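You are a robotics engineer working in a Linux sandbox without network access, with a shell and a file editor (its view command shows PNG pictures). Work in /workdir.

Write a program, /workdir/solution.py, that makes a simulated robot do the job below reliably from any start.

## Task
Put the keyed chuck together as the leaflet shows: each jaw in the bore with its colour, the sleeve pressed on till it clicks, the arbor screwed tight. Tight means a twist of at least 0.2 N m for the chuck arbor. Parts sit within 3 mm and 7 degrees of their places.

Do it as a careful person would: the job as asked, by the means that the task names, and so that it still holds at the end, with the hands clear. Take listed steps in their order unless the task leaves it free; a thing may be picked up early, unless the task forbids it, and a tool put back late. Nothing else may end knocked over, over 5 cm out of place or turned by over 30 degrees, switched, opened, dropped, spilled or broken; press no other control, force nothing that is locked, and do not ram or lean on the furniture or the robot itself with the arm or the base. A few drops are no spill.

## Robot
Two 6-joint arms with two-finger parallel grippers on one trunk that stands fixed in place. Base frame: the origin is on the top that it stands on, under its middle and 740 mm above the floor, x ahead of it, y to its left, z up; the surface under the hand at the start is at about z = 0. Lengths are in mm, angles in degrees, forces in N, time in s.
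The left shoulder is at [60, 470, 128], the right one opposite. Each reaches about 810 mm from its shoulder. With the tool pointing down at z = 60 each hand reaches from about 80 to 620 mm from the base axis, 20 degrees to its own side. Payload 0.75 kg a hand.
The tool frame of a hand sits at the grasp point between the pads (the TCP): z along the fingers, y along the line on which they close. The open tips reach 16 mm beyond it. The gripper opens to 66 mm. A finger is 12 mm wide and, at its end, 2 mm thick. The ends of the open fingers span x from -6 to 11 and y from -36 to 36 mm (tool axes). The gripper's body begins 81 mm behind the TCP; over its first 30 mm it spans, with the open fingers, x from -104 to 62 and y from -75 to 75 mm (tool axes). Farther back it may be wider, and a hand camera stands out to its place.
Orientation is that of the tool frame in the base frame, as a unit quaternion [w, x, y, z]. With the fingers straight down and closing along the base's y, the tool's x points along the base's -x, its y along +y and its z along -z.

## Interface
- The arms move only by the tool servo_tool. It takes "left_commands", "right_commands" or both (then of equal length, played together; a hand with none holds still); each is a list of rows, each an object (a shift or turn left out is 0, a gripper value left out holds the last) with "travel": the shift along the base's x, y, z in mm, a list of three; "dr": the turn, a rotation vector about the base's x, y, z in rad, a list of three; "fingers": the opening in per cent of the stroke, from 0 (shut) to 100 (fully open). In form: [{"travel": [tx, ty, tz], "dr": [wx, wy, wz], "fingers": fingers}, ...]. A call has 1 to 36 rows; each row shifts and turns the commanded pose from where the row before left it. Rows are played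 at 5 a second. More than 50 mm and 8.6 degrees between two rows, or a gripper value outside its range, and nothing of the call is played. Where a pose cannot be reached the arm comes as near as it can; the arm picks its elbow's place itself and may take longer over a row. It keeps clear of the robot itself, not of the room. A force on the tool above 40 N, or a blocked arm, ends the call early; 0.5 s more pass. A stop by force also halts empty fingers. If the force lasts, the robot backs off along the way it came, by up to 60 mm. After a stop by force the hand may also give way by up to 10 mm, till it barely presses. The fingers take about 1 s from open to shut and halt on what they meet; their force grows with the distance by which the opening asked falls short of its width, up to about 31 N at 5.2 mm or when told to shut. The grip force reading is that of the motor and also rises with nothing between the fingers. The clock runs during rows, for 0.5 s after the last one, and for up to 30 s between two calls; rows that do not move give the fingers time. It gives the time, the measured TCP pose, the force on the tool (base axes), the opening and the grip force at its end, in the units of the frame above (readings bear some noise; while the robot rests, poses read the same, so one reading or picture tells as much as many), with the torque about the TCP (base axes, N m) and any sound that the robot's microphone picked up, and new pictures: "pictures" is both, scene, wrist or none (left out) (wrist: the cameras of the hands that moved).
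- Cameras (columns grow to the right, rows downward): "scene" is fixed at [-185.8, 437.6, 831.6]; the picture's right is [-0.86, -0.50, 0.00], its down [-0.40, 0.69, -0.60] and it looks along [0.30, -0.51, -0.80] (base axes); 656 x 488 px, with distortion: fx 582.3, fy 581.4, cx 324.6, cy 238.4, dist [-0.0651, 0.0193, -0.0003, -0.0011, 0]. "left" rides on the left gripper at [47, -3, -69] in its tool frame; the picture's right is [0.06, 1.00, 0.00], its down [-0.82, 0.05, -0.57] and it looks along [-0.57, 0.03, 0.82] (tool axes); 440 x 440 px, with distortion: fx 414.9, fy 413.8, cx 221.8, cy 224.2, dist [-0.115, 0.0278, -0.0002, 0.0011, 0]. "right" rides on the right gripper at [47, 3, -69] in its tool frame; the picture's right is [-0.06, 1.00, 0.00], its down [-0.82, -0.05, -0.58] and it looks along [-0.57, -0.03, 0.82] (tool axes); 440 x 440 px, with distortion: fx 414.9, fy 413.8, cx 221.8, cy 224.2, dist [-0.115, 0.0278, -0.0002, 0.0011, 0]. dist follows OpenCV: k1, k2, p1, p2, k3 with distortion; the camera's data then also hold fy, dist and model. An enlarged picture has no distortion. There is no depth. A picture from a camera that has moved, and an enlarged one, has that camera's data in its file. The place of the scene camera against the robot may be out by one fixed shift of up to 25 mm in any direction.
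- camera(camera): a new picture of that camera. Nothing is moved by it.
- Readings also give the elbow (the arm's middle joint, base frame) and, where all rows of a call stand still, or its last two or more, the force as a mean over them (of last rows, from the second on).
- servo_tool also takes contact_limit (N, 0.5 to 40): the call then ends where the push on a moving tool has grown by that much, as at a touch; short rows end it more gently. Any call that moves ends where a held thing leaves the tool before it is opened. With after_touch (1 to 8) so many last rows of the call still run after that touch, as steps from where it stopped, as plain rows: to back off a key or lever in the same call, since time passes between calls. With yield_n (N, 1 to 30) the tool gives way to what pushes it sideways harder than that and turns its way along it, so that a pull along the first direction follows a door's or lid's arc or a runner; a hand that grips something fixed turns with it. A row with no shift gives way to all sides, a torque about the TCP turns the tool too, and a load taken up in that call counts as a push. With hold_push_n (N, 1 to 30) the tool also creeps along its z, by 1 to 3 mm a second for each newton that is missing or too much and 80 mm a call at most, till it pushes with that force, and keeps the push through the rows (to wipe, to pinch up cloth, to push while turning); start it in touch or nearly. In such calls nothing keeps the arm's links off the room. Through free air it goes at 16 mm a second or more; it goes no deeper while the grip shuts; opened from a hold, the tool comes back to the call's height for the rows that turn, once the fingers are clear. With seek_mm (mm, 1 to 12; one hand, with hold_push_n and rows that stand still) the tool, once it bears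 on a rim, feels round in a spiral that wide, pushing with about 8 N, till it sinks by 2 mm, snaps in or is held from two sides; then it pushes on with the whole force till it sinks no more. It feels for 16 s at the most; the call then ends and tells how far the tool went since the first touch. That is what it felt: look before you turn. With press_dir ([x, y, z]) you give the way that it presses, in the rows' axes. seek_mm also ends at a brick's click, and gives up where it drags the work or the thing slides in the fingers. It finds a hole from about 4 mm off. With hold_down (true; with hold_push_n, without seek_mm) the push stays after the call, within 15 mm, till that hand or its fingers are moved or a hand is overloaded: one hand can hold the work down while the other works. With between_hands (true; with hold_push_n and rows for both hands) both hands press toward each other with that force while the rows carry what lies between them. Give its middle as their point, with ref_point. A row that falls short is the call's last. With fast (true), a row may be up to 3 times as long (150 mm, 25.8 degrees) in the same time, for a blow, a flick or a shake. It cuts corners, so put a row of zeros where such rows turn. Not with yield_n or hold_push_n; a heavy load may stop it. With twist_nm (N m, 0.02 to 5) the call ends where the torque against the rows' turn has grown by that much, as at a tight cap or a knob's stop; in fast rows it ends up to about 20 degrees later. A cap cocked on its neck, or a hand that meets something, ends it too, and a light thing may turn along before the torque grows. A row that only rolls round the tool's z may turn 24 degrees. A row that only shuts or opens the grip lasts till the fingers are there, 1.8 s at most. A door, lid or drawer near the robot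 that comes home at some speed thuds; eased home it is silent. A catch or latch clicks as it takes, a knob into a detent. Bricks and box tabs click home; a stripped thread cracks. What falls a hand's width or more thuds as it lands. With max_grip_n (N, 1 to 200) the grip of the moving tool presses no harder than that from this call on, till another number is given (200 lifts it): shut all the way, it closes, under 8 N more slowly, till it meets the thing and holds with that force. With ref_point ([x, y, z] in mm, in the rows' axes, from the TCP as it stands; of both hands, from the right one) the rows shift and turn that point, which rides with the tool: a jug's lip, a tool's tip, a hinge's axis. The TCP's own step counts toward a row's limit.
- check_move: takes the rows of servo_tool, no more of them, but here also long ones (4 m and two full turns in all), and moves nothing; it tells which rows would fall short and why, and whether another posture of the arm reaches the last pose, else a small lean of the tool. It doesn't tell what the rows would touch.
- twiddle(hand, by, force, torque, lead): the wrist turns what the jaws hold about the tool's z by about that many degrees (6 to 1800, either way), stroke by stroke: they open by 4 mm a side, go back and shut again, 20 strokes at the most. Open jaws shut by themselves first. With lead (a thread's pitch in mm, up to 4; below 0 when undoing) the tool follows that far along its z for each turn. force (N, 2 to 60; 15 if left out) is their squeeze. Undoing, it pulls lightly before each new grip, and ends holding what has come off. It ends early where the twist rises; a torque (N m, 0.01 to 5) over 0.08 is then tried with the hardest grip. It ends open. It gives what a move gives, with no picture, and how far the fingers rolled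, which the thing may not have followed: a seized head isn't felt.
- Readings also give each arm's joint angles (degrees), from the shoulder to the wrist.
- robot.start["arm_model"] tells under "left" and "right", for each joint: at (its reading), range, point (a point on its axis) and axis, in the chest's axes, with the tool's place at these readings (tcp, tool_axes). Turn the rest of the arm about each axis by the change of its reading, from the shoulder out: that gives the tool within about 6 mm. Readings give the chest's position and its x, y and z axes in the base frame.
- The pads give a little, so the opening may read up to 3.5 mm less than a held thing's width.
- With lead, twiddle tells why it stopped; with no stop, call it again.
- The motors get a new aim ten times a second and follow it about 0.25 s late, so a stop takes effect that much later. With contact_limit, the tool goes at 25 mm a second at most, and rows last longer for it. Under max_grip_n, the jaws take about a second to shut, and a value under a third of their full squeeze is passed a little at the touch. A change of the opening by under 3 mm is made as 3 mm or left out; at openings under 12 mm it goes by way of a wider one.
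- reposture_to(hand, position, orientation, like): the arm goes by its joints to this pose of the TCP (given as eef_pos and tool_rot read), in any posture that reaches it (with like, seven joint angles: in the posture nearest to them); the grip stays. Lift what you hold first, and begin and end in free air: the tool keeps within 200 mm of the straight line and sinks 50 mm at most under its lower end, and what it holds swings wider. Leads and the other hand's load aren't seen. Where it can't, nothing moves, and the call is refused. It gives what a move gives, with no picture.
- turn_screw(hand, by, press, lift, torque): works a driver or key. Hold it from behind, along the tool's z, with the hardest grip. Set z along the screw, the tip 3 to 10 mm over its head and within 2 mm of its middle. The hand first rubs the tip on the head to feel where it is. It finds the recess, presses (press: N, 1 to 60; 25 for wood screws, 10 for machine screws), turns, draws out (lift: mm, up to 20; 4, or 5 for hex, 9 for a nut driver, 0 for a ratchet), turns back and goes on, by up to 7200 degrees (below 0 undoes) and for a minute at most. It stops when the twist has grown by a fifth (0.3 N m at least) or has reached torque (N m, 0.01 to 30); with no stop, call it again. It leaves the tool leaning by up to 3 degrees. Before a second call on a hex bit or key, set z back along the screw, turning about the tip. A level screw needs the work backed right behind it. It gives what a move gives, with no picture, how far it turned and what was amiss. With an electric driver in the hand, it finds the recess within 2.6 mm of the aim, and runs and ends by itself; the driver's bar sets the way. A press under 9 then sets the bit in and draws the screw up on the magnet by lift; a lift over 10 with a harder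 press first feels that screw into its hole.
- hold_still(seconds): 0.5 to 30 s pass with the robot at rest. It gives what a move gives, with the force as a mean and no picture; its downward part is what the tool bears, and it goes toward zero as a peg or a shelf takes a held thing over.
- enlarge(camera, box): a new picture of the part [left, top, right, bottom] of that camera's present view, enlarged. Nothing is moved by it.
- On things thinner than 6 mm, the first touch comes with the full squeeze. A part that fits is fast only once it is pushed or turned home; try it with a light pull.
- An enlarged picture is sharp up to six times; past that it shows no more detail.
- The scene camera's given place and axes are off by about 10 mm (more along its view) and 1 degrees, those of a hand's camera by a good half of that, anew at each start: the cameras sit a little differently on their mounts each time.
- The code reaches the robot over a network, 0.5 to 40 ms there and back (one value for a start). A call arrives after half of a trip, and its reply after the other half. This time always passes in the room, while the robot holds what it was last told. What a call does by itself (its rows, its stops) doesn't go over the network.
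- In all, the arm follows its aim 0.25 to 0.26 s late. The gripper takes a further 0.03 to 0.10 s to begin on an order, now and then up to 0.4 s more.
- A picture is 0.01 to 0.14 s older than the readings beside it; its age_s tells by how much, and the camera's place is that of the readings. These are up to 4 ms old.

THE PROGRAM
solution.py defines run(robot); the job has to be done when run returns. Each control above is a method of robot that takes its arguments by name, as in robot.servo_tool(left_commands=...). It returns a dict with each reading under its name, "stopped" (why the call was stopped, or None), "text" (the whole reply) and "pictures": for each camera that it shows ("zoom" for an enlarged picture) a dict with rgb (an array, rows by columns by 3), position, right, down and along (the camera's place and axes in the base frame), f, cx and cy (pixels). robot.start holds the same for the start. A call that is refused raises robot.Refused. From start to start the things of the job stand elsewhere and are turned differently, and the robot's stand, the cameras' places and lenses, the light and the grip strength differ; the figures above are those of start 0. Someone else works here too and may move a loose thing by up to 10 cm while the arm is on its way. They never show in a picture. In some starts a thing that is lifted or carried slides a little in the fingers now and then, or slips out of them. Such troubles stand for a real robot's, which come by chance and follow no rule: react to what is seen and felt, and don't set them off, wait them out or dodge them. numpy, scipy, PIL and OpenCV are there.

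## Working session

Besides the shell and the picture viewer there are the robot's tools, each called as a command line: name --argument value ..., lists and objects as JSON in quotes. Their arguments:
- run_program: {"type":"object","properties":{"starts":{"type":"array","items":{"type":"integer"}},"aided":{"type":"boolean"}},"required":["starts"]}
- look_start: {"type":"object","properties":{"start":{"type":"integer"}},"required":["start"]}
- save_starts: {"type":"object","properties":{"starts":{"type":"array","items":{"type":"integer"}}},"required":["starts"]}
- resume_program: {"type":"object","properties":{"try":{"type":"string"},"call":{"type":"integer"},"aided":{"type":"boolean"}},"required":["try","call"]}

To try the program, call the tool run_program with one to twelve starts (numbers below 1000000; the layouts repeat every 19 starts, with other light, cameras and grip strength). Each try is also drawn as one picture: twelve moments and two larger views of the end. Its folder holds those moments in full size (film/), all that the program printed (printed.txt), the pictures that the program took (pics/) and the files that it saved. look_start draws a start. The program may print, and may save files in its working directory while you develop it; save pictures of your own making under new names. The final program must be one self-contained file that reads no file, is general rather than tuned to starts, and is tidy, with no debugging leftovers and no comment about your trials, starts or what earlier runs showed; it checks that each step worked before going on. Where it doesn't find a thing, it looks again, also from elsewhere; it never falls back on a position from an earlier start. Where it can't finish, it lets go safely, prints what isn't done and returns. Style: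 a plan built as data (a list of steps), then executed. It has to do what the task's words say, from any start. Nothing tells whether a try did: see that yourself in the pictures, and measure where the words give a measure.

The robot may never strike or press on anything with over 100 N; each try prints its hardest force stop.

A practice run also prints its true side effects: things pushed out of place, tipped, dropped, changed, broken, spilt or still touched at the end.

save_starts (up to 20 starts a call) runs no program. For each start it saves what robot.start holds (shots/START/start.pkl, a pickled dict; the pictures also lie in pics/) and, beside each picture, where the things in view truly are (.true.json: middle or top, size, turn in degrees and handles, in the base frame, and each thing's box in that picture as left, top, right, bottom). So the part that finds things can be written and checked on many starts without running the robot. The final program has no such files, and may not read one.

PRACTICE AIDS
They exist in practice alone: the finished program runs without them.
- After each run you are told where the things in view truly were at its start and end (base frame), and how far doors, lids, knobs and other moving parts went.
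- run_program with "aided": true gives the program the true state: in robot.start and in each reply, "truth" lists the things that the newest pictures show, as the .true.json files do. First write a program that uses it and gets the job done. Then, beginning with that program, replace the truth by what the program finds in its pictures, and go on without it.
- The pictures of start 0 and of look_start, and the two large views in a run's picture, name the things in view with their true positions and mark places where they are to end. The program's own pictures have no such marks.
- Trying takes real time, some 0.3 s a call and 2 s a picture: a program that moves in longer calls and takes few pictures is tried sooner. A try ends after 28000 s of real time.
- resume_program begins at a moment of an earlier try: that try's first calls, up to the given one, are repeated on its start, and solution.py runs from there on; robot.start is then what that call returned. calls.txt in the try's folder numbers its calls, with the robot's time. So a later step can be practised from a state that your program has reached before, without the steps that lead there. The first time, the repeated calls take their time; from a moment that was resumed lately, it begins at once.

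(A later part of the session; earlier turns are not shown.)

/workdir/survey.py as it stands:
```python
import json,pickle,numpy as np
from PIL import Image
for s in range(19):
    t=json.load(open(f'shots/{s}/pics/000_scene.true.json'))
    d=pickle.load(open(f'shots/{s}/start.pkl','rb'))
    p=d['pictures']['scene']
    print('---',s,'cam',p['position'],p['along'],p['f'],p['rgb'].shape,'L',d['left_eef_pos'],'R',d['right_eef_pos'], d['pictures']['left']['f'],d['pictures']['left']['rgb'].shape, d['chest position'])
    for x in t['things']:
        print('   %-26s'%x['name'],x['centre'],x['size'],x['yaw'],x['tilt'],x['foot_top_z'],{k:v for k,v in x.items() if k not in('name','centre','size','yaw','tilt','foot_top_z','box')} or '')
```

run_program --starts '[17]' --aided true

```text
start 17: the program ran to its end; ended at 2 s after 9 calls; force stops 0; side effects: none; picture: runs/003_start17/film.png
truly, at the start (base frame, mm): chuck body on its stand middle [139.0, -25.0, 50.0], turned -43.0 degrees; red chuck jaw middle [128.0, 236.0, 36.0], turned -96.0 degrees; yellow chuck jaw middle [123.0, 181.0, 36.0], turned -96.0 degrees; blue chuck jaw middle [117.0, 127.0, 36.0], turned -96.0 degrees; split nut half middle [-4.0, 255.0, 14.0], turned -151.0 degrees; split nut half middle [173.0, 292.0, 5.0], turned -102.0 degrees; back ring middle [75.0, -302.0, 20.0], turned -76.0 degrees; knurled sleeve middle [106.0, -207.0, 28.0], turned 134.0 degrees; chuck arbor middle [151.0, -358.0, 13.0], turned -14.0 degrees; chuck leaflet middle [356.0, -93.0, 133.0], turned -95.0 degrees; sleeve board middle [102.0, -245.0, 13.0], turned -76.0 degrees
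truly, at the end (base frame, mm): chuck body on its stand middle [139.0, -25.0, 50.0], turned -43.0 degrees; red chuck jaw middle [128.0, 236.0, 36.0], turned -96.0 degrees; yellow chuck jaw middle [123.0, 181.0, 36.0], turned -96.0 degrees; blue chuck jaw middle [117.0, 127.0, 36.0], turned -96.0 degrees; split nut half middle [-4.0, 255.0, 14.0], turned -151.0 degrees; split nut half middle [173.0, 292.0, 5.0], turned -102.0 degrees; back ring middle [75.0, -302.0, 20.0], turned -76.0 degrees; knurled sleeve middle [106.0, -207.0, 28.0], turned 134.0 degrees; chuck arbor middle [151.0, -358.0, 13.0], turned -14.0 degrees; chuck leaflet middle [356.0, -93.0, 133.0], turned -95.0 degrees; sleeve board middle [102.0, -245.0, 13.0], turned -76.0 degrees
x': 154.9, 'cy': 529.3, 'age_s': 0.035, 'rgb': (489, 656, 3)} None
body {'position': array([-172.2,  595.7,  918.1]), 'right': array([-0.8353, -0.5498,  0.    ]), 'down': array([-0.4249,  0.6455, -0.6347]), 'along': array([ 0.349 , -0.5302, -0.7728]), 'f': 3078.5, 'cx': 20.2, 'cy': 142.7, 'age_s': 0.046, 'rgb': (489, 656, 3)} None
jaws {'position': array([-172.2,  595.7,  918.1]), 'right': array([-0.8353, -0.5498,  0.    ]), 'down': array([-0.4249,  0.6455, -0.6347]), 'along': array([ 0.349 , -0.5302, -0.7728]), 'f': 2449.6, 'cx': 325.6, 'cy': -201.9, 'age_s': 0.066, 'rgb': (489, 656, 3)} None
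slv {'position': array([-172.2,  595.7,  918.1]), 'right': array([-0.8353, -0.5498,  0.    ]), 'down': array([-0.4249,  0.6455, -0.6347]), 'along': array([ 0.349 , -0.5302, -0.7728]), 'f': 2449.6, 'cx': -234.8, 'cy': 407.7, 'age_s': 0.05, 'rgb': (489, 656, 3)} None
4.84 times; it has an f, cx and cy of its own
['Refused', '_answer', '_n', 'start']
[{'name': 'chuck body on its stand', 'centre': [139.0, -25.0, 50.0], 'size': [110.0, 100.0, 100.0], 'yaw': -43.0, 'tilt': 0, 'foot_top_z': [0.0, 101.0]}, {'name': 'red chuck jaw', 'centre': [128.0, 236.0, 36.0], 'size': [9.0, 9.0, 54.0], 'yaw': -96.0, 'tilt': 0, 'foot_top_z': [9.0, 63.0]}, {'name': 'yellow chuck jaw', 'centre': [123.0, 181.0, 36.0], 'size': [9.0, 9.0, 54.0], 'yaw': -96.0, 'tilt': 0, 'foot_top_z': [9.0, 63.0]}, {'name': 'blue chuck jaw', 'centre': [117.0, 127.0, 36.0], 'size': [9.0, 9.0, 54.0], 'yaw': -96.0, 'tilt': 0, 'foot_top_z': [9.0, 63.0]}, {'name': 'split nut half', 'centre': [-4.0, 255.0, 14.0], 'size': [24.0, 49.0, 10.0], 'yaw': -151.0, 'tilt': 0, 'foot_top_z': [9.0, 19.0]}, {'name': 'split nut half', 'centre': [173.0, 292.0, 5.0], 'size': [24.0, 49.0, 10.0], 'yaw': -102.0, 'tilt': 0, 'foot_top_z': [0.0, 10.0]}, {'name': 'back ring', 'centre': [75.0, -302.0, 20.0], 'size': [32.0, 32.0, 5.0], 'yaw': -76.0, 'tilt': 0, 'foot_top_z': [17.0, 22.0]}, {'name': 'knurled sleeve', 'centre': [106.0, -207.0, 28.0], 'size': [55.0, 55.0, 39.0], 'yaw': 134.0, 'tilt': 0, 'foot_top_z': [9.0, 48.0]}, {'name': 'chuck arbor', 'centre': [151.0, -358.0, 13.0], 'size': [25.0, 25.0, 66.0], 'yaw': -14.0, 'tilt': 90, 'foot_top_z': [0.0, 25.0]}, {'name': 'chuck leaflet', 'centre': [356.0, -93.0, 133.0], 'size': [420.0, 193.0, 265.0], 'yaw': -95.0, 'tilt': 0, 'foot_top_z': [0.0, 265.0]}, {'name': 'sleeve board', 'centre': [102.0,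 -245.0, 13.0], 'size': [190.0, 190.0, 25.0], 'yaw': -76.0, 'tilt': 0, 'foot_top_z': [0.0, 25.0]}]
```

```bash
cd /workdir; ls runs/003_start17 runs/003_start17/*/; cat runs/003_start17/calls.txt; python3 -c "
from PIL import Image
W=Image.new('RGB',(656*3,489*2))
for i,k in enumerate('abcdef'):
    W.paste(Image.open(f'runs/003_start17/z_{k}.png'),((i%3)*656,(i//3)*489))
W.save('tmp/a.png')
W=Image.new('RGB',(656*3,489))
for i,k in enumerate(['body','jaws','slv']):
    W.paste(Image.open(f'runs/003_start17/z_{k}.png'),((i%3)*656,(i//3)*489))
W.save('tmp/b.png')
"
```

```text
runs/003_start17:
calls.txt
film
film.png
pics
printed.txt
solution.py
z_a.png
z_b.png
z_body.png
z_c.png
z_d.png
z_e.png
z_f.png
z_jaws.png
z_slv.png

runs/003_start17/film/:
00_0s.png
01_0s.png
02_0s.png
03_0s.png
04_0s.png
05_0s.png
06_2s.png
07_2s.png
08_2s.png
09_2s.png
10_2s.png
11_2s.png

runs/003_start17/pics/:
000_left.json
000_left.png
000_right.json
000_right.png
000_scene.json
000_scene.png
001_zoom.json
001_zoom.png
002_zoom.json
002_zoom.png
003_zoom.json
003_zoom.png
004_zoom.json
004_zoom.png
005_zoom.json
005_zoom.png
006_zoom.json
006_zoom.png
007_zoom.json
007_zoom.png
008_zoom.json
008_zoom.png
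009_zoom.json
009_zoom.png
1 0.0 s enlarge
2 0.2 s enlarge
3 0.4 s enlarge
4 0.7 s enlarge
5 0.9 s enlarge
6 1.1 s enlarge
7 1.3 s enlarge
8 1.5 s enlarge
9 1.8 s enlarge
```

View /workdir/tmp/a.png

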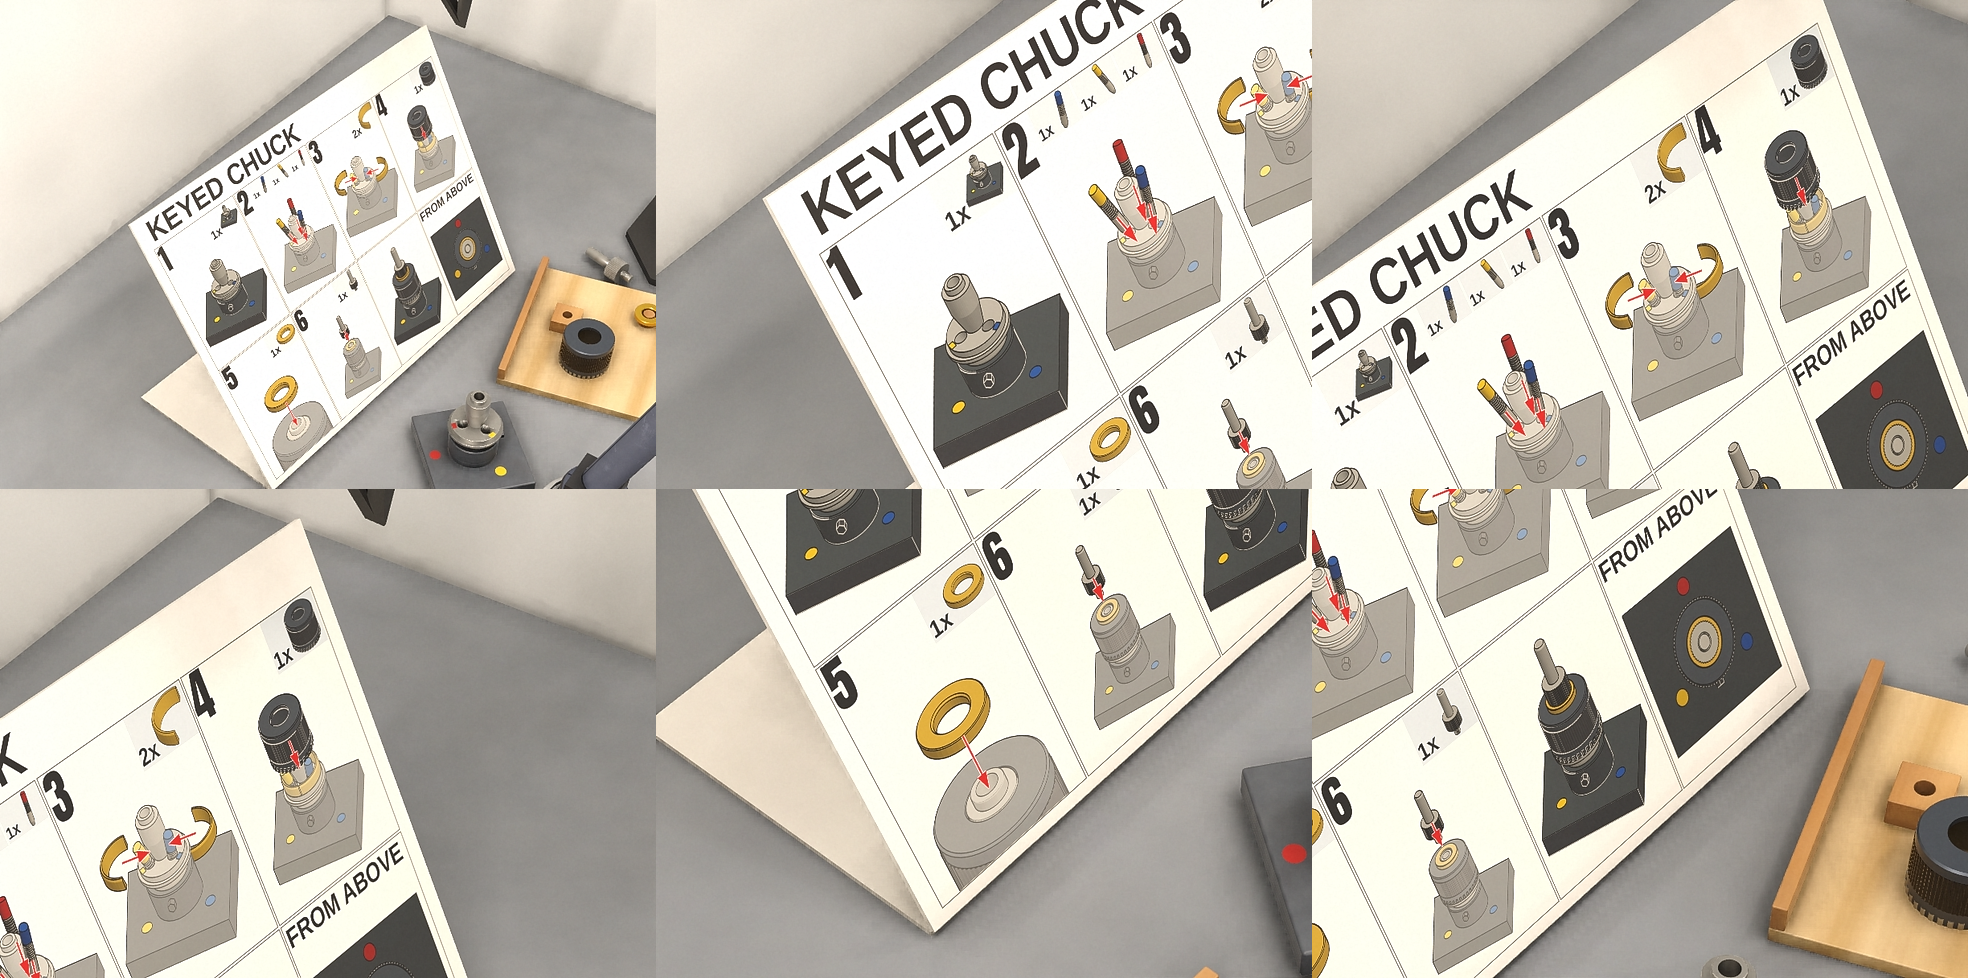

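View /workdir/tmp/b.png

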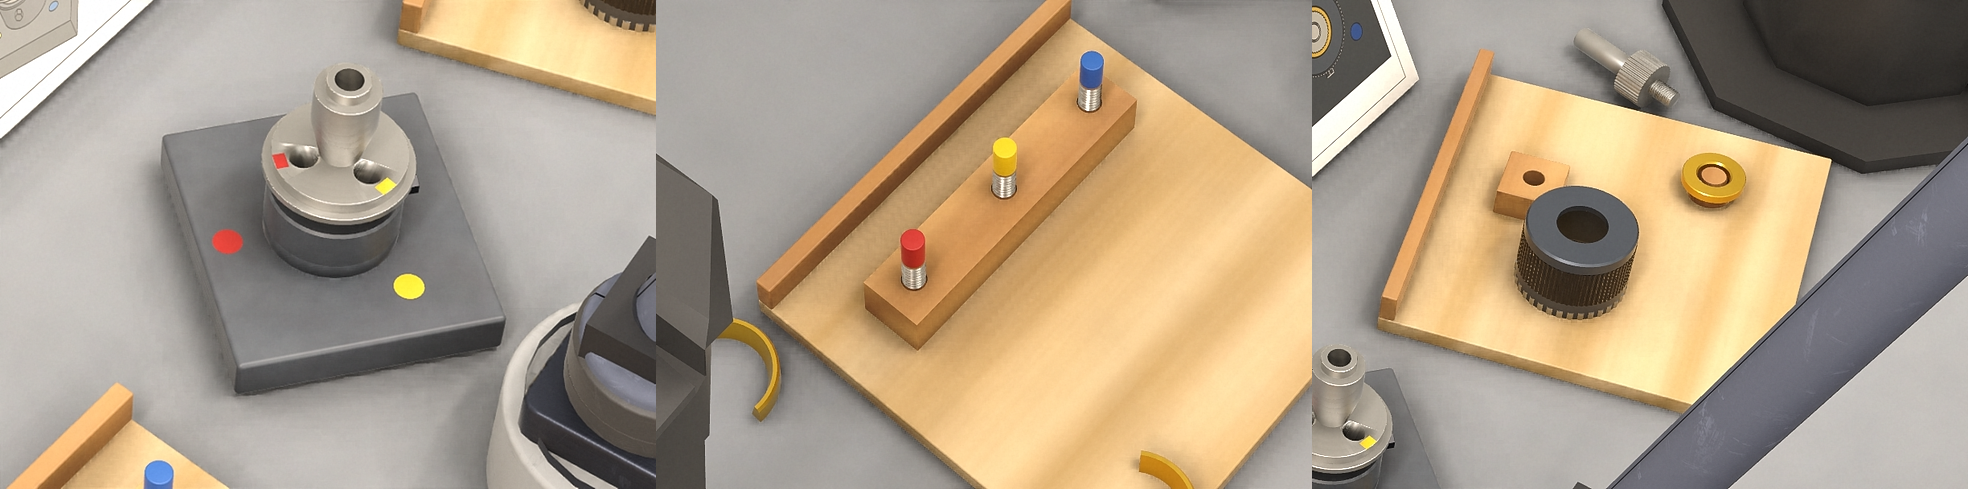

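```bash
cd /workdir
cat > solution.py <<'E'
import numpy as np, os, sys, time
from PIL import Image
from scipy.spatial.transform import Rotation as Rot
def Rq(q): return Rot.from_quat([q[1],q[2],q[3],q[0]]).as_matrix()
DOWN=np.diag([-1.,1,-1])
def run(robot):
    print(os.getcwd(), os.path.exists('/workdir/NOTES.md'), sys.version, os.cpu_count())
    s=robot.start
    cmd={h:(np.array(s[h+'_eef_pos']),Rq(s[h+'_tool_rot'])) for h in('left','right')}
    def show(r,h,tag=''):
        p=np.array(r[h+'_eef_pos']);R=Rq(r[h+'_tool_rot'])
        e=np.degrees(Rot.from_matrix(R@cmd[h][1].T).as_rotvec())
        print(tag,'t',r['clock'],'p',p,'err',np.round(p-cmd[h][0],1),np.round(e,1),'F',r[h+'_contact_force'],r[h+'_ft_torque'],'q',r[h+'_joint angles'],r['stopped'])
    def go(h,p,R,step=30,pics='none',hold=2,tag=''):
        p0,R0=cmd[h]; d=np.array(p,float)-p0; w=Rot.from_matrix(R@R0.T).as_rotvec()
        n=int(max(1,np.ceil(np.linalg.norm(d)/step),np.ceil(np.degrees(np.linalg.norm(w))/8)))
        rows=[{'travel':list(d/n),'dr':list(w/n)}]*n+[{'travel':[0,0,0]}]*hold
        r=robot.servo_tool(**{h+'_commands':rows},pictures=pics)
        cmd[h]=(np.array(p,float),R); show(r,h,tag); return r
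    h='right'
    r=go(h,[200,-200,250],DOWN); print(r['text']); print(r.keys())
    r=robot.hold_still(seconds=1); show(r,h,'hold')
    r=robot.hold_still(seconds=3); show(r,h,'hold')
    r=go(h,[200,-200,150],DOWN)
    r=go(h,[200,-200,150],DOWN)
    for ax in range(3):
        for sg in (1,-1):
            for i in range(8):
                p=cmd[h][0].copy(); p[ax]+=sg*1.0
                r=go(h,p,DOWN,hold=0,tag=f'ax{ax} {sg}')
    print(robot.check_move(right_commands=[{'travel':[-60,175,0]}])['text'])
    print(robot.check_move(right_commands=[{'travel':[-100,175,0]}]))
    print(robot.check_move(right_commands=[{'travel':[-150,200,0]}]))
E
```

```text
(no output)
```

run_program --starts '[17]' --aided true

```text
start 17: the program ran to its end; ended at 45 s after 56 calls; force stops 0; side effects: none; picture: runs/004_start17/film.png
truly, at the start (base frame, mm): chuck body on its stand middle [139.0, -25.0, 50.0], turned -43.0 degrees; red chuck jaw middle [128.0, 236.0, 36.0], turned -96.0 degrees; yellow chuck jaw middle [123.0, 181.0, 36.0], turned -96.0 degrees; blue chuck jaw middle [117.0, 127.0, 36.0], turned -96.0 degrees; split nut half middle [-4.0, 255.0, 14.0], turned -151.0 degrees; split nut half middle [173.0, 292.0, 5.0], turned -102.0 degrees; back ring middle [75.0, -302.0, 20.0], turned -76.0 degrees; knurled sleeve middle [106.0, -207.0, 28.0], turned 134.0 degrees; chuck arbor middle [151.0, -358.0, 13.0], turned -14.0 degrees; chuck leaflet middle [356.0, -93.0, 133.0], turned -95.0 degrees; sleeve board middle [102.0, -245.0, 13.0], turned -76.0 degrees
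truly, at the end (base frame, mm): chuck body on its stand middle [139.0, -25.0, 50.0], turned -43.0 degrees; red chuck jaw middle [128.0, 236.0, 36.0], turned -96.0 degrees; yellow chuck jaw middle [123.0, 181.0, 36.0], turned -96.0 degrees; blue chuck jaw middle [117.0, 127.0, 36.0], turned -96.0 degrees; split nut half middle [-4.0, 255.0, 14.0], turned -151.0 degrees; split nut half middle [173.0, 292.0, 5.0], turned -102.0 degrees; back ring middle [75.0, -302.0, 20.0], turned -76.0 degrees; knurled sleeve middle [106.0, -207.0, 28.0], turned 134.0 degrees; chuck arbor middle [151.0, -358.0, 13.0], turned -14.0 degrees; sleeve board middle [102.0, -245.0, 13.0], turned -76.0 degrees; chuck leaflet middle [356.0, -93.0, 133.0], turned -95.0 degrees; jaw board middle [78.0, 186.0, 16.0], turned -96.0 degrees
eve board', 'centre': [102.0, -245.0, 13.0], 'size': [190.0, 190.0, 25.0], 'yaw': -76.0, 'tilt': 0, 'foot_top_z': [0.0, 25.0]}, {'name': 'chuck leaflet', 'centre': [356.0, -93.0, 133.0], 'size': [420.0, 193.0, 265.0], 'yaw': -95.0, 'tilt': 0, 'foot_top_z': [0.0, 265.0]}, {'name': 'jaw board', 'centre': [78.0, 186.0, 16.0], 'size': [190.0, 190.0, 31.0], 'yaw': -96.0, 'tilt': 0, 'foot_top_z': [0.0, 31.0]}], 'pictures': {}}
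{'stopped': None, 'text': "right hand would fall short: row 1 (row 1: the arm would meet the robot's body; short by 156.0 mm and 0.0 degrees; no clear posture reaches the last pose from here)", 'right hand would fall short': "row 1 (row 1: the arm would meet the robot's body; short by 156.0 mm and 0.0 degrees; no clear posture reaches the last pose from here)", 'truth': [{'name': 'chuck body on its stand', 'centre': [139.0, -25.0, 50.0], 'size': [110.0, 100.0, 100.0], 'yaw': -43.0, 'tilt': 0, 'foot_top_z': [0.0, 101.0]}, {'name': 'red chuck jaw', 'centre': [128.0, 236.0, 36.0], 'size': [9.0, 9.0, 54.0], 'yaw': -96.0, 'tilt': 0, 'foot_top_z': [9.0, 63.0]}, {'name': 'yellow chuck jaw', 'centre': [123.0, 181.0, 36.0], 'size': [9.0, 9.0, 54.0], 'yaw': -96.0, 'tilt': 0, 'foot_top_z': [9.0, 63.0]}, {'name': 'blue chuck jaw', 'centre': [117.0, 127.0, 36.0], 'size': [9.0, 9.0, 54.0], 'yaw': -96.0, 'tilt': 0, 'foot_top_z': [9.0, 63.0]}, {'name': 'split nut half', 'centre': [-4.0, 255.0, 14.0], 'size': [24.0, 49.0, 10.0], 'yaw': -151.0, 'tilt': 0, 'foot_top_z': [9.0, 19.0]}, {'name': 'split nut half', 'centre': [173.0, 292.0, 5.0], 'size': [24.0, 49.0, 10.0], 'yaw': -102.0, 'tilt': 0, 'foot_top_z': [0.0, 10.0]}, {'name': 'back ring', 'centre': [75.0, -302.0, 20.0], 'size': [32.0, 32.0, 5.0], 'yaw': -76.0, 'tilt': 0, 'foot_top_z': [17.0, 22.0]}, {'name': 'knurled sleeve', 'centre': [106.0, -207.0, 28.0], 'size': [55.0, 55.0, 39.0], 'yaw': 134.0, 'tilt': 0, 'foot_top_z': [9.0, 48.0]}, {'name': 'chuck arbor', 'centre': [151.0, -358.0, 13.0], 'size': [25.0, 25.0, 66.0], 'yaw': -14.0, 'tilt': 90, 'foot_top_z': [0.0, 25.0]}, {'name': 'sleeve board', 'centre': [102.0, -245.0, 13.0], 'size': [190.0, 190.0, 25.0], 'yaw': -76.0, 'tilt': 0, 'foot_top_z': [0.0, 25.0]}, {'name': 'chuck leaflet',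 'centre': [356.0, -93.0, 133.0], 'size': [420.0, 193.0, 265.0], 'yaw': -95.0, 'tilt': 0, 'foot_top_z': [0.0, 265.0]}, {'name': 'jaw board', 'centre': [78.0, 186.0, 16.0], 'size': [190.0, 190.0, 31.0], 'yaw': -96.0, 'tilt': 0, 'foot_top_z': [0.0, 31.0]}], 'pictures': {}}
```

```bash
cd /workdir; cat $(ls -d runs/* | tail -1)/printed.txt
```

```text
/workdir/runs/004_start17 True 3.13.15 (main, Aug  5 2026, 12:25:43) [GCC 15.3.0] 2
 t 2.2 p [ 197.9 -198.8  250.7] err [-2.1  1.2  0.7] [-0.3  0.1 -0.2] F [5.1, 9.7, 5.5] [-0.19, 0.22, 0.03] q [63.1, -10.1, 0.0, 97.0, 0.0, 93.5, 63.3] None
clock: 2.2
left_eef_pos: [395.5, 469.3, 203.7]
left_tool_rot: [-0.006, 0.0, 1.0, 0.001]
left_contact_force: [1.8, 0.4, 1.9]
left_mean force: [2.85, 0.37, 1.73]
left_ft_torque: [-0.06, 0.27, -0.03]
left_width: 66.0
left_grip_force: 0.0
left_joint angles: [0.2, -3.8, 0.0, 99.2, -0.1, 85.4, 0.1]
left_elbow: [98.8, 470.0, 431.1]
right_eef_pos: [197.9, -198.8, 250.7]
right_tool_rot: [-0.001, 0.002, 1.0, -0.003]
right_contact_force: [5.1, 9.7, 5.5]
right_mean force: [4.98, 9.23, 5.31]
right_ft_torque: [-0.19, 0.22, 0.03]
right_width: 66.0
right_grip_force: 0.0
right_joint angles: [63.1, -10.1, 0.0, 97.0, 0.0, 93.5, 63.3]
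right_elbow: [63.2, -464.9, 434.0]
right joints allow a turn about the tool's z of: [110.0, -230.0]
chest position: [0.0, 0.1, 128.0]
chest axes: [[1.0, 0.0, 0.0], [0.0, 1.0, 0.0], [0.0, 0.0, 1.0]]
dict_keys(['stopped', 'text', 'clock', 'left_eef_pos', 'left_tool_rot', 'left_contact_force', 'left_mean force', 'left_ft_torque', 'left_width', 'left_grip_force', 'left_joint angles', 'left_elbow', 'right_eef_pos', 'right_tool_rot', 'right_contact_force', 'right_mean force', 'right_ft_torque', 'right_width', 'right_grip_force', 'right_joint angles', 'right_elbow', "right joints allow a turn about the tool's z of", 'chest position', 'chest axes', 'truth', 'pictures'])
hold t 3.7 p [ 197.9 -199.   250.5] err [-2.1  1.   0.5] [-0.3  0.1 -0.2] F [4.5, 8.1, 4.6] [-0.16, 0.22, 0.02] q [63.1, -10.2, 0.0, 97.0, 0.0, 93.5, 63.3] None
hold t 7.2 p [ 197.7 -199.2  250.3] err [-2.3  0.8  0.3] [-0.3  0.1 -0.2] F [4.2, 6.0, 4.0] [-0.12, 0.17, -0.02] q [63.1, -10.2, 0.0, 97.1, -0.1, 93.5, 63.3] None
 t 8.9 p [ 198.  -201.7  155.1] err [-2.  -1.7  5.1] [ 0.5 -0.3 -0.3] F [0.3, 1.9, 5.3] [-0.18, 0.19, -0.02] q [62.8, -9.3, 0.0, 114.6, -0.1, 74.1, 63.1] None
 t 10.0 p [ 198.  -201.9  154.9] err [-2.  -1.9  4.9] [ 0.5 -0.3 -0.3] F [0.6, 1.4, 4.0] [-0.09, 0.16, -0.04] q [62.8, -9.3, 0.0, 114.6, -0.1, 74.1, 63.1] None
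ax0 1 t 10.7 p [ 198.2 -201.8  154.2] err [-2.8 -1.8  4.2] [ 0.3 -0.3 -0.3] F [-1.8, -0.1, 3.7] [-0.13, 0.17, -0.06] q [62.8, -9.2, 0.0, 114.6, -0.1, 74.1, 63.0] None
ax0 1 t 11.5 p [ 198.7 -201.9  154. ] err [-3.3 -1.9  4. ] [ 0.3 -0.3 -0.3] F [-0.2, 0.5, 4.2] [-0.17, 0.17, -0.06] q [62.7, -9.2, 0.0, 114.6, -0.1, 74.1, 62.9] None
ax0 1 t 12.2 p [ 199.6 -202.3  153. ] err [-3.4 -2.3  3. ] [ 0.3 -0.3 -0.3] F [-1.9, -1.8, 3.1] [-0.2, 0.19, -0.04] q [62.5, -9.0, 0.0, 114.6, -0.1, 74.0, 62.7] None
ax0 1 t 12.9 p [ 200.5 -202.6  153. ] err [-3.5 -2.6  3. ] [ 0.3 -0.3 -0.2] F [-1.5, -1.0, 3.1] [-0.17, 0.16, -0.02] q [62.3, -9.0, 0.0, 114.7, -0.1, 74.0, 62.5] None
ax0 1 t 13.6 p [ 200.6 -202.5  152.5] err [-4.4 -2.5  2.5] [ 0.2 -0.2 -0.2] F [-2.5, -3.3, 1.8] [-0.17, 0.17, -0.04] q [62.3, -8.9, 0.0, 114.7, -0.1, 74.0, 62.5] None
ax0 1 t 14.3 p [ 202.7 -203.5  151.3] err [-3.3 -3.5  1.3] [ 0.  -0.1 -0.3] F [-3.2, -6.1, -1.1] [-0.1, 0.14, -0.02] q [61.9, -8.7, 0.0, 114.6, -0.1, 74.0, 62.1] None
ax0 1 t 15.1 p [ 203.3 -203.9  151.5] err [-3.7 -3.9  1.5] [ 0.  -0.1 -0.3] F [-2.5, -4.2, -0.2] [-0.09, 0.09, -0.06] q [61.7, -8.7, 0.0, 114.6, -0.1, 74.0, 62.0] None
ax0 1 t 15.8 p [ 204.1 -204.3  151.6] err [-3.9 -4.3  1.6] [ 0.  -0.1 -0.3] F [-3.1, -4.7, -0.6] [-0.07, 0.1, -0.02] q [61.6, -8.7, 0.0, 114.6, -0.1, 74.0, 61.8] None
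ax0 -1 t 16.5 p [ 204.3 -204.4  151.6] err [-2.7 -4.4  1.6] [ 0.  -0.2 -0.3] F [-2.6, -2.4, 0.9] [-0.02, 0.08, -0.05] q [61.5, -8.7, 0.0, 114.6, -0.1, 74.0, 61.8] None
ax0 -1 t 17.2 p [ 204.5 -204.2  151.5] err [-1.5 -4.2  1.5] [ 0.1 -0.2 -0.3] F [-1.7, -3.1, 1.1] [-0.2, 0.18, -0.03] q [61.5, -8.6, 0.0, 114.6, -0.1, 73.9, 61.8] None
ax0 -1 t 17.9 p [ 204.1 -203.6  151.2] err [-0.9 -3.6  1.2] [ 0.1 -0.2 -0.3] F [0.4, 0.4, 0.6] [0.02, 0.04, 0.02] q [61.7, -8.6, 0.0, 114.6, -0.1, 73.9, 61.9] None
ax0 -1 t 18.6 p [ 203.6 -203.3  151.2] err [-0.4 -3.3  1.2] [ 0.1 -0.2 -0.3] F [-1.0, -1.1, 0.0] [0.05, 0.02, 0.02] q [61.8, -8.6, 0.0, 114.6, -0.1, 73.9, 62.1] None
ax0 -1 t 19.4 p [ 202.3 -202.6  151.4] err [-0.7 -2.6  1.4] [ 0.1 -0.2 -0.3] F [3.3, 3.5, 1.1] [0.05, 0.07, 0.0] q [62.1, -8.6, 0.0, 114.6, -0.1, 73.9, 62.3] None
ax0 -1 t 20.1 p [ 201.  -202.2  151.1] err [-1.  -2.2  1.1] [ 0.1 -0.2 -0.3] F [2.2, 3.1, 0.5] [0.03, 0.06, 0.03] q [62.3, -8.6, 0.0, 114.6, -0.1, 73.9, 62.6] None
ax0 -1 t 20.8 p [ 200.3 -202.2  151.3] err [-0.7 -2.2  1.3] [ 0.1 -0.2 -0.3] F [3.2, 5.3, 1.5] [0.02, 0.04, 0.0] q [62.4, -8.7, 0.0, 114.6, -0.1, 73.9, 62.7] None
ax0 -1 t 21.5 p [ 199.5 -202.   150.7] err [-0.5 -2.   0.7] [ 0.  -0.1 -0.3] F [3.6, 7.0, 2.9] [-0.03, 0.09, -0.02] q [62.6, -8.7, 0.0, 114.7, -0.1, 73.9, 62.9] None
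ax1 1 t 22.3 p [ 198.1 -201.5  150.8] err [-1.9 -2.5  0.8] [ 0.  -0.1 -0.3] F [1.5, 1.4, 1.2] [-0.08, 0.09, -0.01] q [62.8, -8.7, 0.0, 114.7, -0.1, 73.9, 63.1] None
ax1 1 t 23.0 p [ 197.8 -201.4  150.8] err [-2.2 -3.4  0.8] [ 0.  -0.1 -0.3] F [-1.3, -2.2, -2.4] [0.19, -0.04, -0.01] q [62.9, -8.7, 0.0, 114.7, -0.1, 73.9, 63.2] None
ax1 1 t 23.7 p [ 197.8 -201.3  150.8] err [-2.2 -4.3  0.8] [ 0.  -0.2 -0.3] F [-1.8, -5.2, -0.1] [-0.07, 0.11, 0.05] q [62.9, -8.7, 0.0, 114.7, -0.1, 73.9, 63.2] None
ax1 1 t 24.4 p [ 197.5 -200.9  150.7] err [-2.5 -4.9  0.7] [ 0.  -0.1 -0.3] F [-3.0, -5.5, -0.3] [-0.09, 0.09, 0.01] q [63.0, -8.6, 0.0, 114.7, -0.1, 73.9, 63.3] None
ax1 1 t 25.1 p [ 197.6 -200.2  150.5] err [-2.4 -5.2  0.5] [-0.1 -0.1 -0.3] F [-3.4, -8.2, -3.9] [0.19, -0.02, -0.01] q [63.1, -8.5, 0.0, 114.6, -0.1, 73.9, 63.4] None
ax1 1 t 25.9 p [ 197.1 -198.8  150. ] err [-2.9 -4.8  0. ] [-0.1 -0.1 -0.3] F [-3.7, -8.6, -3.2] [0.11, -0.01, -0.01] q [63.2, -8.3, 0.0, 114.4, -0.1, 73.9, 63.5] None
ax1 1 t 26.6 p [ 197.3 -198.2  150.8] err [-2.7 -5.2  0.8] [ 0.  -0.2 -0.3] F [-4.4, -8.2, -4.1] [0.29, 0.0, -0.03] q [63.3, -8.2, 0.0, 114.2, -0.1, 73.9, 63.6] None
ax1 1 t 27.3 p [ 197.5 -197.2  150.2] err [-2.5 -5.2  0.2] [-0.1 -0.1 -0.3] F [-3.1, -9.4, -2.4] [0.09, 0.03, -0.03] q [63.3, -7.9, 0.0, 114.1, -0.1, 73.9, 63.6] None
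ax1 -1 t 28.0 p [ 197.6 -197.   150.1] err [-2.4 -4.   0.1] [-0.1 -0.1 -0.3] F [-1.1, -4.6, -1.4] [-0.07, 0.08, -0.04] q [63.3, -7.9, 0.0, 114.0, -0.1, 73.9, 63.6] None
ax1 -1 t 28.8 p [ 197.7 -196.9  150.1] err [-2.3 -2.9  0.1] [-0.1 -0.1 -0.3] F [0.6, 0.6, 0.0] [-0.06, 0.11, 0.0] q [63.3, -7.9, 0.0, 114.0, -0.1, 73.9, 63.6] None
ax1 -1 t 29.5 p [ 197.7 -197.   150.1] err [-2.3 -2.   0.1] [-0.1 -0.1 -0.3] F [1.0, 5.2, 1.8] [-0.04, 0.11, 0.03] q [63.3, -7.9, 0.0, 114.0, -0.1, 73.9, 63.6] None
ax1 -1 t 30.2 p [ 197.8 -197.1  150.1] err [-2.2 -1.1  0.1] [-0.1 -0.1 -0.3] F [2.8, 6.6, 2.4] [-0.02, 0.06, -0.06] q [63.3, -7.9, 0.0, 114.0, -0.1, 73.9, 63.5] None
ax1 -1 t 30.9 p [ 197.9 -197.5  149.5] err [-2.1 -0.5 -0.5] [-0.2 -0.1 -0.3] F [4.8, 9.6, 1.8] [-0.05, 0.09, 0.01] q [63.2, -7.9, 0.0, 114.1, -0.1, 73.9, 63.5] None
ax1 -1 t 31.6 p [ 197.9 -197.6  149.5] err [-2.1  0.4 -0.5] [-0.2 -0.1 -0.3] F [5.1, 10.7, 1.6] [0.03, 0.04, -0.03] q [63.2, -7.9, 0.0, 114.2, -0.1, 73.9, 63.5] None
ax1 -1 t 32.4 p [ 197.9 -198.8  149.6] err [-2.1  0.2 -0.4] [-0.3 -0.1 -0.3] F [4.8, 9.9, 1.2] [0.03, 0.05, -0.01] q [63.1, -8.0, 0.0, 114.3, -0.1, 73.9, 63.4] None
ax1 -1 t 33.1 p [ 198.1 -200.3  149.3] err [-1.9 -0.3 -0.7] [-0.3  0.  -0.2] F [4.6, 9.9, 0.1] [0.01, 0.03, 0.01] q [63.0, -8.2, 0.0, 114.5, -0.1, 73.9, 63.2] None
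ax2 1 t 33.8 p [ 198.2 -200.7  149.3] err [-1.8 -0.7 -1.7] [-0.3  0.  -0.3] F [3.4, 7.0, -0.6] [0.24, -0.09, -0.05] q [62.9, -8.3, 0.0, 114.6, -0.1, 73.9, 63.2] None
ax2 1 t 34.5 p [ 197.7 -201.1  150.4] err [-2.3 -1.1 -1.6] [-0.3  0.  -0.3] F [3.9, 7.8, -1.7] [0.24, -0.06, -0.02] q [62.9, -8.5, 0.0, 114.6, -0.1, 74.1, 63.2] None
ax2 1 t 35.2 p [ 197.8 -201.8  150.5] err [-2.2 -1.8 -2.5] [-0.5  0.  -0.2] F [3.9, 6.2, -2.8] [0.21, -0.08, -0.03] q [62.9, -8.5, 0.0, 114.6, -0.1, 74.3, 63.2] None
ax2 1 t 36.0 p [ 197.5 -202.8  151. ] err [-2.5 -2.8 -3. ] [-0.5  0.1 -0.3] F [3.5, 5.5, -4.3] [0.25, -0.06, 0.01] q [62.9, -8.6, 0.0, 114.6, -0.1, 74.5, 63.1] None
ax2 1 t 36.7 p [ 197.5 -202.8  151.1] err [-2.5 -2.8 -3.9] [-0.5  0.1 -0.3] F [3.2, 6.0, -3.2] [0.23, -0.06, 0.0] q [62.9, -8.6, 0.0, 114.6, -0.1, 74.5, 63.1] None
ax2 1 t 37.4 p [ 196.9 -203.6  151.3] err [-3.1 -3.6 -4.7] [-0.8  0.2 -0.3] F [0.9, 0.8, -6.2] [0.22, -0.08, -0.01] q [62.9, -8.6, 0.0, 114.6, -0.1, 74.9, 63.1] None
ax2 1 t 38.1 p [ 196.9 -203.6  151.6] err [-3.1 -3.6 -5.4] [-0.8  0.2 -0.3] F [0.8, 1.0, -6.1] [0.25, -0.08, 0.0] q [62.9, -8.6, 0.0, 114.6, -0.1, 74.9, 63.1] None
ax2 1 t 38.9 p [ 196.5 -204.3  152.2] err [-3.5 -4.3 -5.8] [-0.9  0.3 -0.3] F [0.2, 0.6, -7.6] [0.26, -0.12, 0.01] q [62.9, -8.7, 0.0, 114.5, -0.1, 75.2, 63.1] None
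ax2 -1 t 39.6 p [ 196.6 -204.2  152.4] err [-3.4 -4.2 -4.6] [-0.9  0.3 -0.3] F [-0.3, 0.9, -6.4] [0.15, -0.04, -0.04] q [62.9, -8.7, 0.0, 114.5, -0.1, 75.2, 63.1] None
ax2 -1 t 40.3 p [ 196.7 -204.1  152.6] err [-3.3 -4.1 -3.4] [-0.9  0.2 -0.3] F [0.8, 1.1, -3.2] [-0.1, 0.09, -0.05] q [62.9, -8.7, 0.0, 114.5, -0.1, 75.2, 63.1] None
ax2 -1 t 41.0 p [ 197.4 -203.3  152.7] err [-2.6 -3.3 -2.3] [-0.6  0.1 -0.2] F [0.5, 1.4, -1.6] [-0.23, 0.16, -0.05] q [62.8, -8.7, 0.0, 114.5, -0.1, 74.9, 63.1] None
ax2 -1 t 41.7 p [ 197.7 -202.8  152.8] err [-2.3 -2.8 -1.2] [-0.5  0.  -0.2] F [1.9, 2.9, -0.1] [-0.2, 0.15, -0.02] q [62.8, -8.8, 0.0, 114.5, -0.1, 74.7, 63.1] None
ax2 -1 t 42.5 p [ 198.4 -202.3  152.7] err [-1.6 -2.3 -0.3] [-0.2 -0.1 -0.2] F [1.4, 3.9, 1.1] [-0.21, 0.14, -0.04] q [62.8, -8.8, 0.0, 114.5, -0.1, 74.5, 63.0] None
ax2 -1 t 43.2 p [ 198.7 -201.8  152.7] err [-1.3 -1.8  0.7] [-0.1 -0.2 -0.2] F [2.8, 5.3, 2.3] [-0.19, 0.15, -0.05] q [62.8, -8.8, 0.0, 114.5, -0.1, 74.3, 63.0] None
ax2 -1 t 43.9 p [ 198.9 -201.5  152.4] err [-1.1 -1.5  1.4] [ 0.1 -0.2 -0.2] F [2.9, 5.0, 3.9] [-0.24, 0.14, 0.0] q [62.8, -8.8, 0.0, 114.5, -0.1, 74.1, 63.0] None
ax2 -1 t 44.6 p [ 198.9 -201.4  152.3] err [-1.1 -1.4  2.3] [ 0.1 -0.2 -0.2] F [1.9, 2.9, 3.2] [-0.21, 0.13, -0.02] q [62.8, -8.8, 0.0, 114.6, -0.1, 74.1, 63.0] None
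right hand would fall short: row 1 (row 1: the arm would meet the robot's body; short by 51.0 mm and 0.0 degrees; no clear posture reaches the last pose from here; it does with the tool turned by [-11.0, 11.0, 0.0] degrees about the base axes)
{'stopped': None, 'text': "right hand would fall short: row 1 (row 1: the arm would meet the robot's body; short by 98.0 mm and 0.0 degrees; no clear posture reaches the last pose from here; it does with the tool turned by [0.0, 30.0, 0.0] degrees about the base axes)", 'right hand would fall short': "row 1 (row 1: the arm would meet the robot's body; short by 98.0 mm and 0.0 degrees; no clear posture reaches the last pose from here; it does with the tool turned by [0.0, 30.0, 0.0] degrees about the base axes)", 'truth': [{'name': 'chuck body on its stand', 'centre': [139.0, -25.0, 50.0], 'size': [110.0, 100.0, 100.0], 'yaw': -43.0, 'tilt': 0, 'foot_top_z': [0.0, 101.0]}, {'name': 'red chuck jaw', 'centre': [128.0, 236.0, 36.0], 'size': [9.0, 9.0, 54.0], 'yaw': -96.0, 'tilt': 0, 'foot_top_z': [9.0, 63.0]}, {'name': 'yellow chuck jaw', 'centre': [123.0, 181.0, 36.0], 'size': [9.0, 9.0, 54.0], 'yaw': -96.0, 'tilt': 0, 'foot_top_z': [9.0, 63.0]}, {'name': 'blue chuck jaw', 'centre': [117.0, 127.0, 36.0], 'size': [9.0, 9.0, 54.0], 'yaw': -96.0, 'tilt': 0, 'foot_top_z': [9.0, 63.0]}, {'name': 'split nut half', 'centre': [-4.0, 255.0, 14.0], 'size': [24.0, 49.0, 10.0], 'yaw': -151.0, 'tilt': 0, 'foot_top_z': [9.0, 19.0]}, {'name': 'split nut half', 'centre': [173.0, 292.0, 5.0], 'size': [24.0, 49.0, 10.0], 'yaw': -102.0, 'tilt': 0, 'foot_top_z': [0.0, 10.0]}, {'name': 'back ring', 'centre': [75.0, -302.0, 20.0], 'size': [32.0, 32.0, 5.0], 'yaw': -76.0, 'tilt': 0, 'foot_top_z': [17.0, 22.0]}, {'name': 'knurled sleeve', 'centre': [106.0, -207.0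, 28.0], 'size': [55.0, 55.0, 39.0], 'yaw': 134.0, 'tilt': 0, 'foot_top_z': [9.0, 48.0]}, {'name': 'chuck arbor', 'centre': [151.0, -358.0, 13.0], 'size': [25.0, 25.0, 66.0], 'yaw': -14.0, 'tilt': 90, 'foot_top_z': [0.0, 25.0]}, {'name': 'sleeve board', 'centre': [102.0, -245.0, 13.0], 'size': [190.0, 190.0, 25.0], 'yaw': -76.0, 'tilt': 0, 'foot_top_z': [0.0, 25.0]}, {'name': 'chuck leaflet', 'centre': [356.0, -93.0, 133.0], 'size': [420.0, 193.0, 265.0], 'yaw': -95.0, 'tilt': 0, 'foot_top_z': [0.0, 265.0]}, {'name': 'jaw board', 'centre': [78.0, 186.0, 16.0], 'size': [190.0, 190.0, 31.0], 'yaw': -96.0, 'tilt': 0, 'foot_top_z': [0.0, 31.0]}], 'pictures': {}}
{'stopped': None, 'text': "right hand would fall short: row 1 (row 1: the arm would meet the robot's body; short by 156.0 mm and 0.0 degrees; no clear posture reaches the last pose from here)", 'right hand would fall short': "row 1 (row 1: the arm would meet the robot's body; short by 156.0 mm and 0.0 degrees; no clear posture reaches the last pose from here)", 'truth': [{'name': 'chuck body on its stand', 'centre': [139.0, -25.0, 50.0], 'size': [110.0, 100.0, 100.0], 'yaw': -43.0, 'tilt': 0, 'foot_top_z': [0.0, 101.0]}, {'name': 'red chuck jaw', 'centre': [128.0, 236.0, 36.0], 'size': [9.0, 9.0, 54.0], 'yaw': -96.0, 'tilt': 0, 'foot_top_z': [9.0, 63.0]}, {'name': 'yellow chuck jaw', 'centre': [123.0, 181.0, 36.0], 'size': [9.0, 9.0, 54.0], 'yaw': -96.0, 'tilt': 0, 'foot_top_z': [9.0, 63.0]}, {'name': 'blue chuck jaw', 'centre': [117.0, 127.0, 36.0], 'size': [9.0, 9.0, 54.0], 'yaw': -96.0, 'tilt': 0, 'foot_top_z': [9.0, 63.0]}, {'name': 'split nut half', 'centre': [-4.0, 255.0, 14.0], 'size': [24.0, 49.0, 10.0], 'yaw': -151.0, 'tilt': 0, 'foot_top_z': [9.0, 19.0]}, {'name': 'split nut half', 'centre': [173.0, 292.0,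 5.0], 'size': [24.0, 49.0, 10.0], 'yaw': -102.0, 'tilt': 0, 'foot_top_z': [0.0, 10.0]}, {'name': 'back ring', 'centre': [75.0, -302.0, 20.0], 'size': [32.0, 32.0, 5.0], 'yaw': -76.0, 'tilt': 0, 'foot_top_z': [17.0, 22.0]}, {'name': 'knurled sleeve', 'centre': [106.0, -207.0, 28.0], 'size': [55.0, 55.0, 39.0], 'yaw': 134.0, 'tilt': 0, 'foot_top_z': [9.0, 48.0]}, {'name': 'chuck arbor', 'centre': [151.0, -358.0, 13.0], 'size': [25.0, 25.0, 66.0], 'yaw': -14.0, 'tilt': 90, 'foot_top_z': [0.0, 25.0]}, {'name': 'sleeve board', 'centre': [102.0, -245.0, 13.0], 'size': [190.0, 190.0, 25.0], 'yaw': -76.0, 'tilt': 0, 'foot_top_z': [0.0, 25.0]}, {'name': 'chuck leaflet', 'centre': [356.0, -93.0, 133.0], 'size': [420.0, 193.0, 265.0], 'yaw': -95.0, 'tilt': 0, 'foot_top_z': [0.0, 265.0]}, {'name': 'jaw board', 'centre': [78.0, 186.0, 16.0], 'size': [190.0, 190.0, 31.0], 'yaw': -96.0, 'tilt': 0, 'foot_top_z': [0.0, 31.0]}], 'pictures': {}}
```

```bash
cd /workdir; cat > solution.py <<'E'
import numpy as np, os, sys, time, re
from scipy.spatial.transform import Rotation as Rot
def Rq(q): return Rot.from_quat([q[1],q[2],q[3],q[0]]).as_matrix()
DOWN=np.diag([-1.,1,-1])
def Rz(a): return Rot.from_euler('z',a,degrees=True).as_matrix()
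def run(robot):
    s=robot.start
    cmd={h:(np.array(s[h+'_eef_pos']),Rq(s[h+'_tool_rot'])) for h in('left','right')}
    def go(h,p,R,step=30,pics='none',hold=2,tag=''):
        p0,R0=cmd[h]; d=np.array(p,float)-p0; w=Rot.from_matrix(R@R0.T).as_rotvec()
        n=int(max(1,np.ceil(np.linalg.norm(d)/step),np.ceil(np.degrees(np.linalg.norm(w))/8)))
        rows=[{'travel':list(d/n),'dr':list(w/n)}]*n+[{'travel':[0,0,0]}]*hold
        r=robot.servo_tool(**{h+'_commands':rows},pictures=pics)
        cmd[h]=(np.array(p,float),R); return r
    h='right'
    go(h,[260,-200,250],DOWN)
    f=open('out.txt','w')
    for z,y in ((100,0),(170,0),(100,-40),(100,40),(30,-130),(30,-200)):
        out=[]
        for yaw in range(-180,180,30):
            rows=[{'travel':[0,0,0],'dr':[0,0,np.radians(yaw)]},{'travel':[0,y+200,z-250]},{'travel':[-300,0,0]}]
            t=robot.check_move(right_commands=rows)['text']
            m=re.findall(r'row (\d): ([^;]*); short by ([\d.]+) mm and ([\d.]+)',t)
            out.append(f"{yaw}:"+','.join((f"x{-40+float(c):.0f}" if a=='3' else f'r{a}')+('' if 'body' in b else '['+b[:25]+']') for a,b,c,d in m))
        print(z,y,' '.join(out),file=f)
    print(t,file=f)
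E
```

```text
(no output)
```

run_program --starts '[17]'

```text
start 17: the program ran to its end; ended at 3 s after 73 calls; force stops 0; side effects: none; picture: runs/005_start17/film.png
truly, at the start (base frame, mm): chuck body on its stand middle [139.0, -25.0, 50.0], turned -43.0 degrees; red chuck jaw middle [128.0, 236.0, 36.0], turned -96.0 degrees; yellow chuck jaw middle [123.0, 181.0, 36.0], turned -96.0 degrees; blue chuck jaw middle [117.0, 127.0, 36.0], turned -96.0 degrees; split nut half middle [-4.0, 255.0, 14.0], turned -151.0 degrees; split nut half middle [173.0, 292.0, 5.0], turned -102.0 degrees; back ring middle [75.0, -302.0, 20.0], turned -76.0 degrees; knurled sleeve middle [106.0, -207.0, 28.0], turned 134.0 degrees; chuck arbor middle [151.0, -358.0, 13.0], turned -14.0 degrees; chuck leaflet middle [356.0, -93.0, 133.0], turned -95.0 degrees; sleeve board middle [102.0, -245.0, 13.0], turned -76.0 degrees
truly, at the end (base frame, mm): chuck body on its stand middle [139.0, -25.0, 50.0], turned -43.0 degrees; red chuck jaw middle [128.0, 236.0, 36.0], turned -96.0 degrees; yellow chuck jaw middle [123.0, 181.0, 36.0], turned -96.0 degrees; blue chuck jaw middle [117.0, 127.0, 36.0], turned -96.0 degrees; split nut half middle [-4.0, 255.0, 14.0], turned -151.0 degrees; split nut half middle [173.0, 292.0, 5.0], turned -102.0 degrees; back ring middle [75.0, -302.0, 20.0], turned -76.0 degrees; knurled sleeve middle [106.0, -207.0, 28.0], turned 134.0 degrees; chuck arbor middle [151.0, -358.0, 13.0], turned -14.0 degrees; chuck leaflet middle [356.0, -93.0, 133.0], turned -95.0 degrees; sleeve board middle [102.0, -245.0, 13.0], turned -76.0 degrees
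```

```bash
cd /workdir; cat $(ls -d runs/* | tail -1)/out.txt
```

```text
100 0 -180:r1[joint 6 at its end (1 is ] -150:r1[joint 6 at its end (1 is ] -120:r2[joint 6 at its end (1 is ] -90:x175 -60:x172 -30:x173 0:x172 30:x171 60:x169 90:x171 120:x168 150:x168
170 0 -180:r1[joint 6 at its end (1 is ] -150:r1[joint 6 at its end (1 is ] -120:r2[joint 6 at its end (1 is ] -90:x175 -60:x172 -30:x173 0:x172 30:x171 60:x169 90:x171 120:x168 150:x168
100 -40 -180:r1[joint 6 at its end (1 is ] -150:r1[joint 6 at its end (1 is ] -120:r2[joint 6 at its end (1 is ] -90:x166 -60:x163 -30:x163 0:x163 30:x162 60:x161 90:x160 120:x158 150:x158
100 40 -180:r1[joint 6 at its end (1 is ] -150:r1[joint 6 at its end (1 is ] -120:r2[joint 6 at its end (1 is ] -90:x185 -60:x184 -30:x184 0:x182 30:x180 60:x179 90:x179 120:x177 150:x177
30 -130 -180:r1[joint 6 at its end (1 is ] -150:r1[joint 6 at its end (1 is ] -120:r2[joint 6 at its end (1 is ] -90:x145 -60:x143 -30:x143 0:x143 30:x140 60:x139 90:x140 120:x137 150:x137
30 -200 -180:r1[joint 6 at its end (1 is ] -150:r1[joint 6 at its end (1 is ] -120:x241[joint 6 at its end (1 is ] -90:x127 -60:x128 -30:x126 0:x126 30:x124 60:x123 90:x124 120:x120 150:x120
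right hand would fall short: row 3 (row 3: the arm would meet the robot's body; short by 160.0 mm and 0.0 degrees; no clear posture reaches the last pose from here)
```

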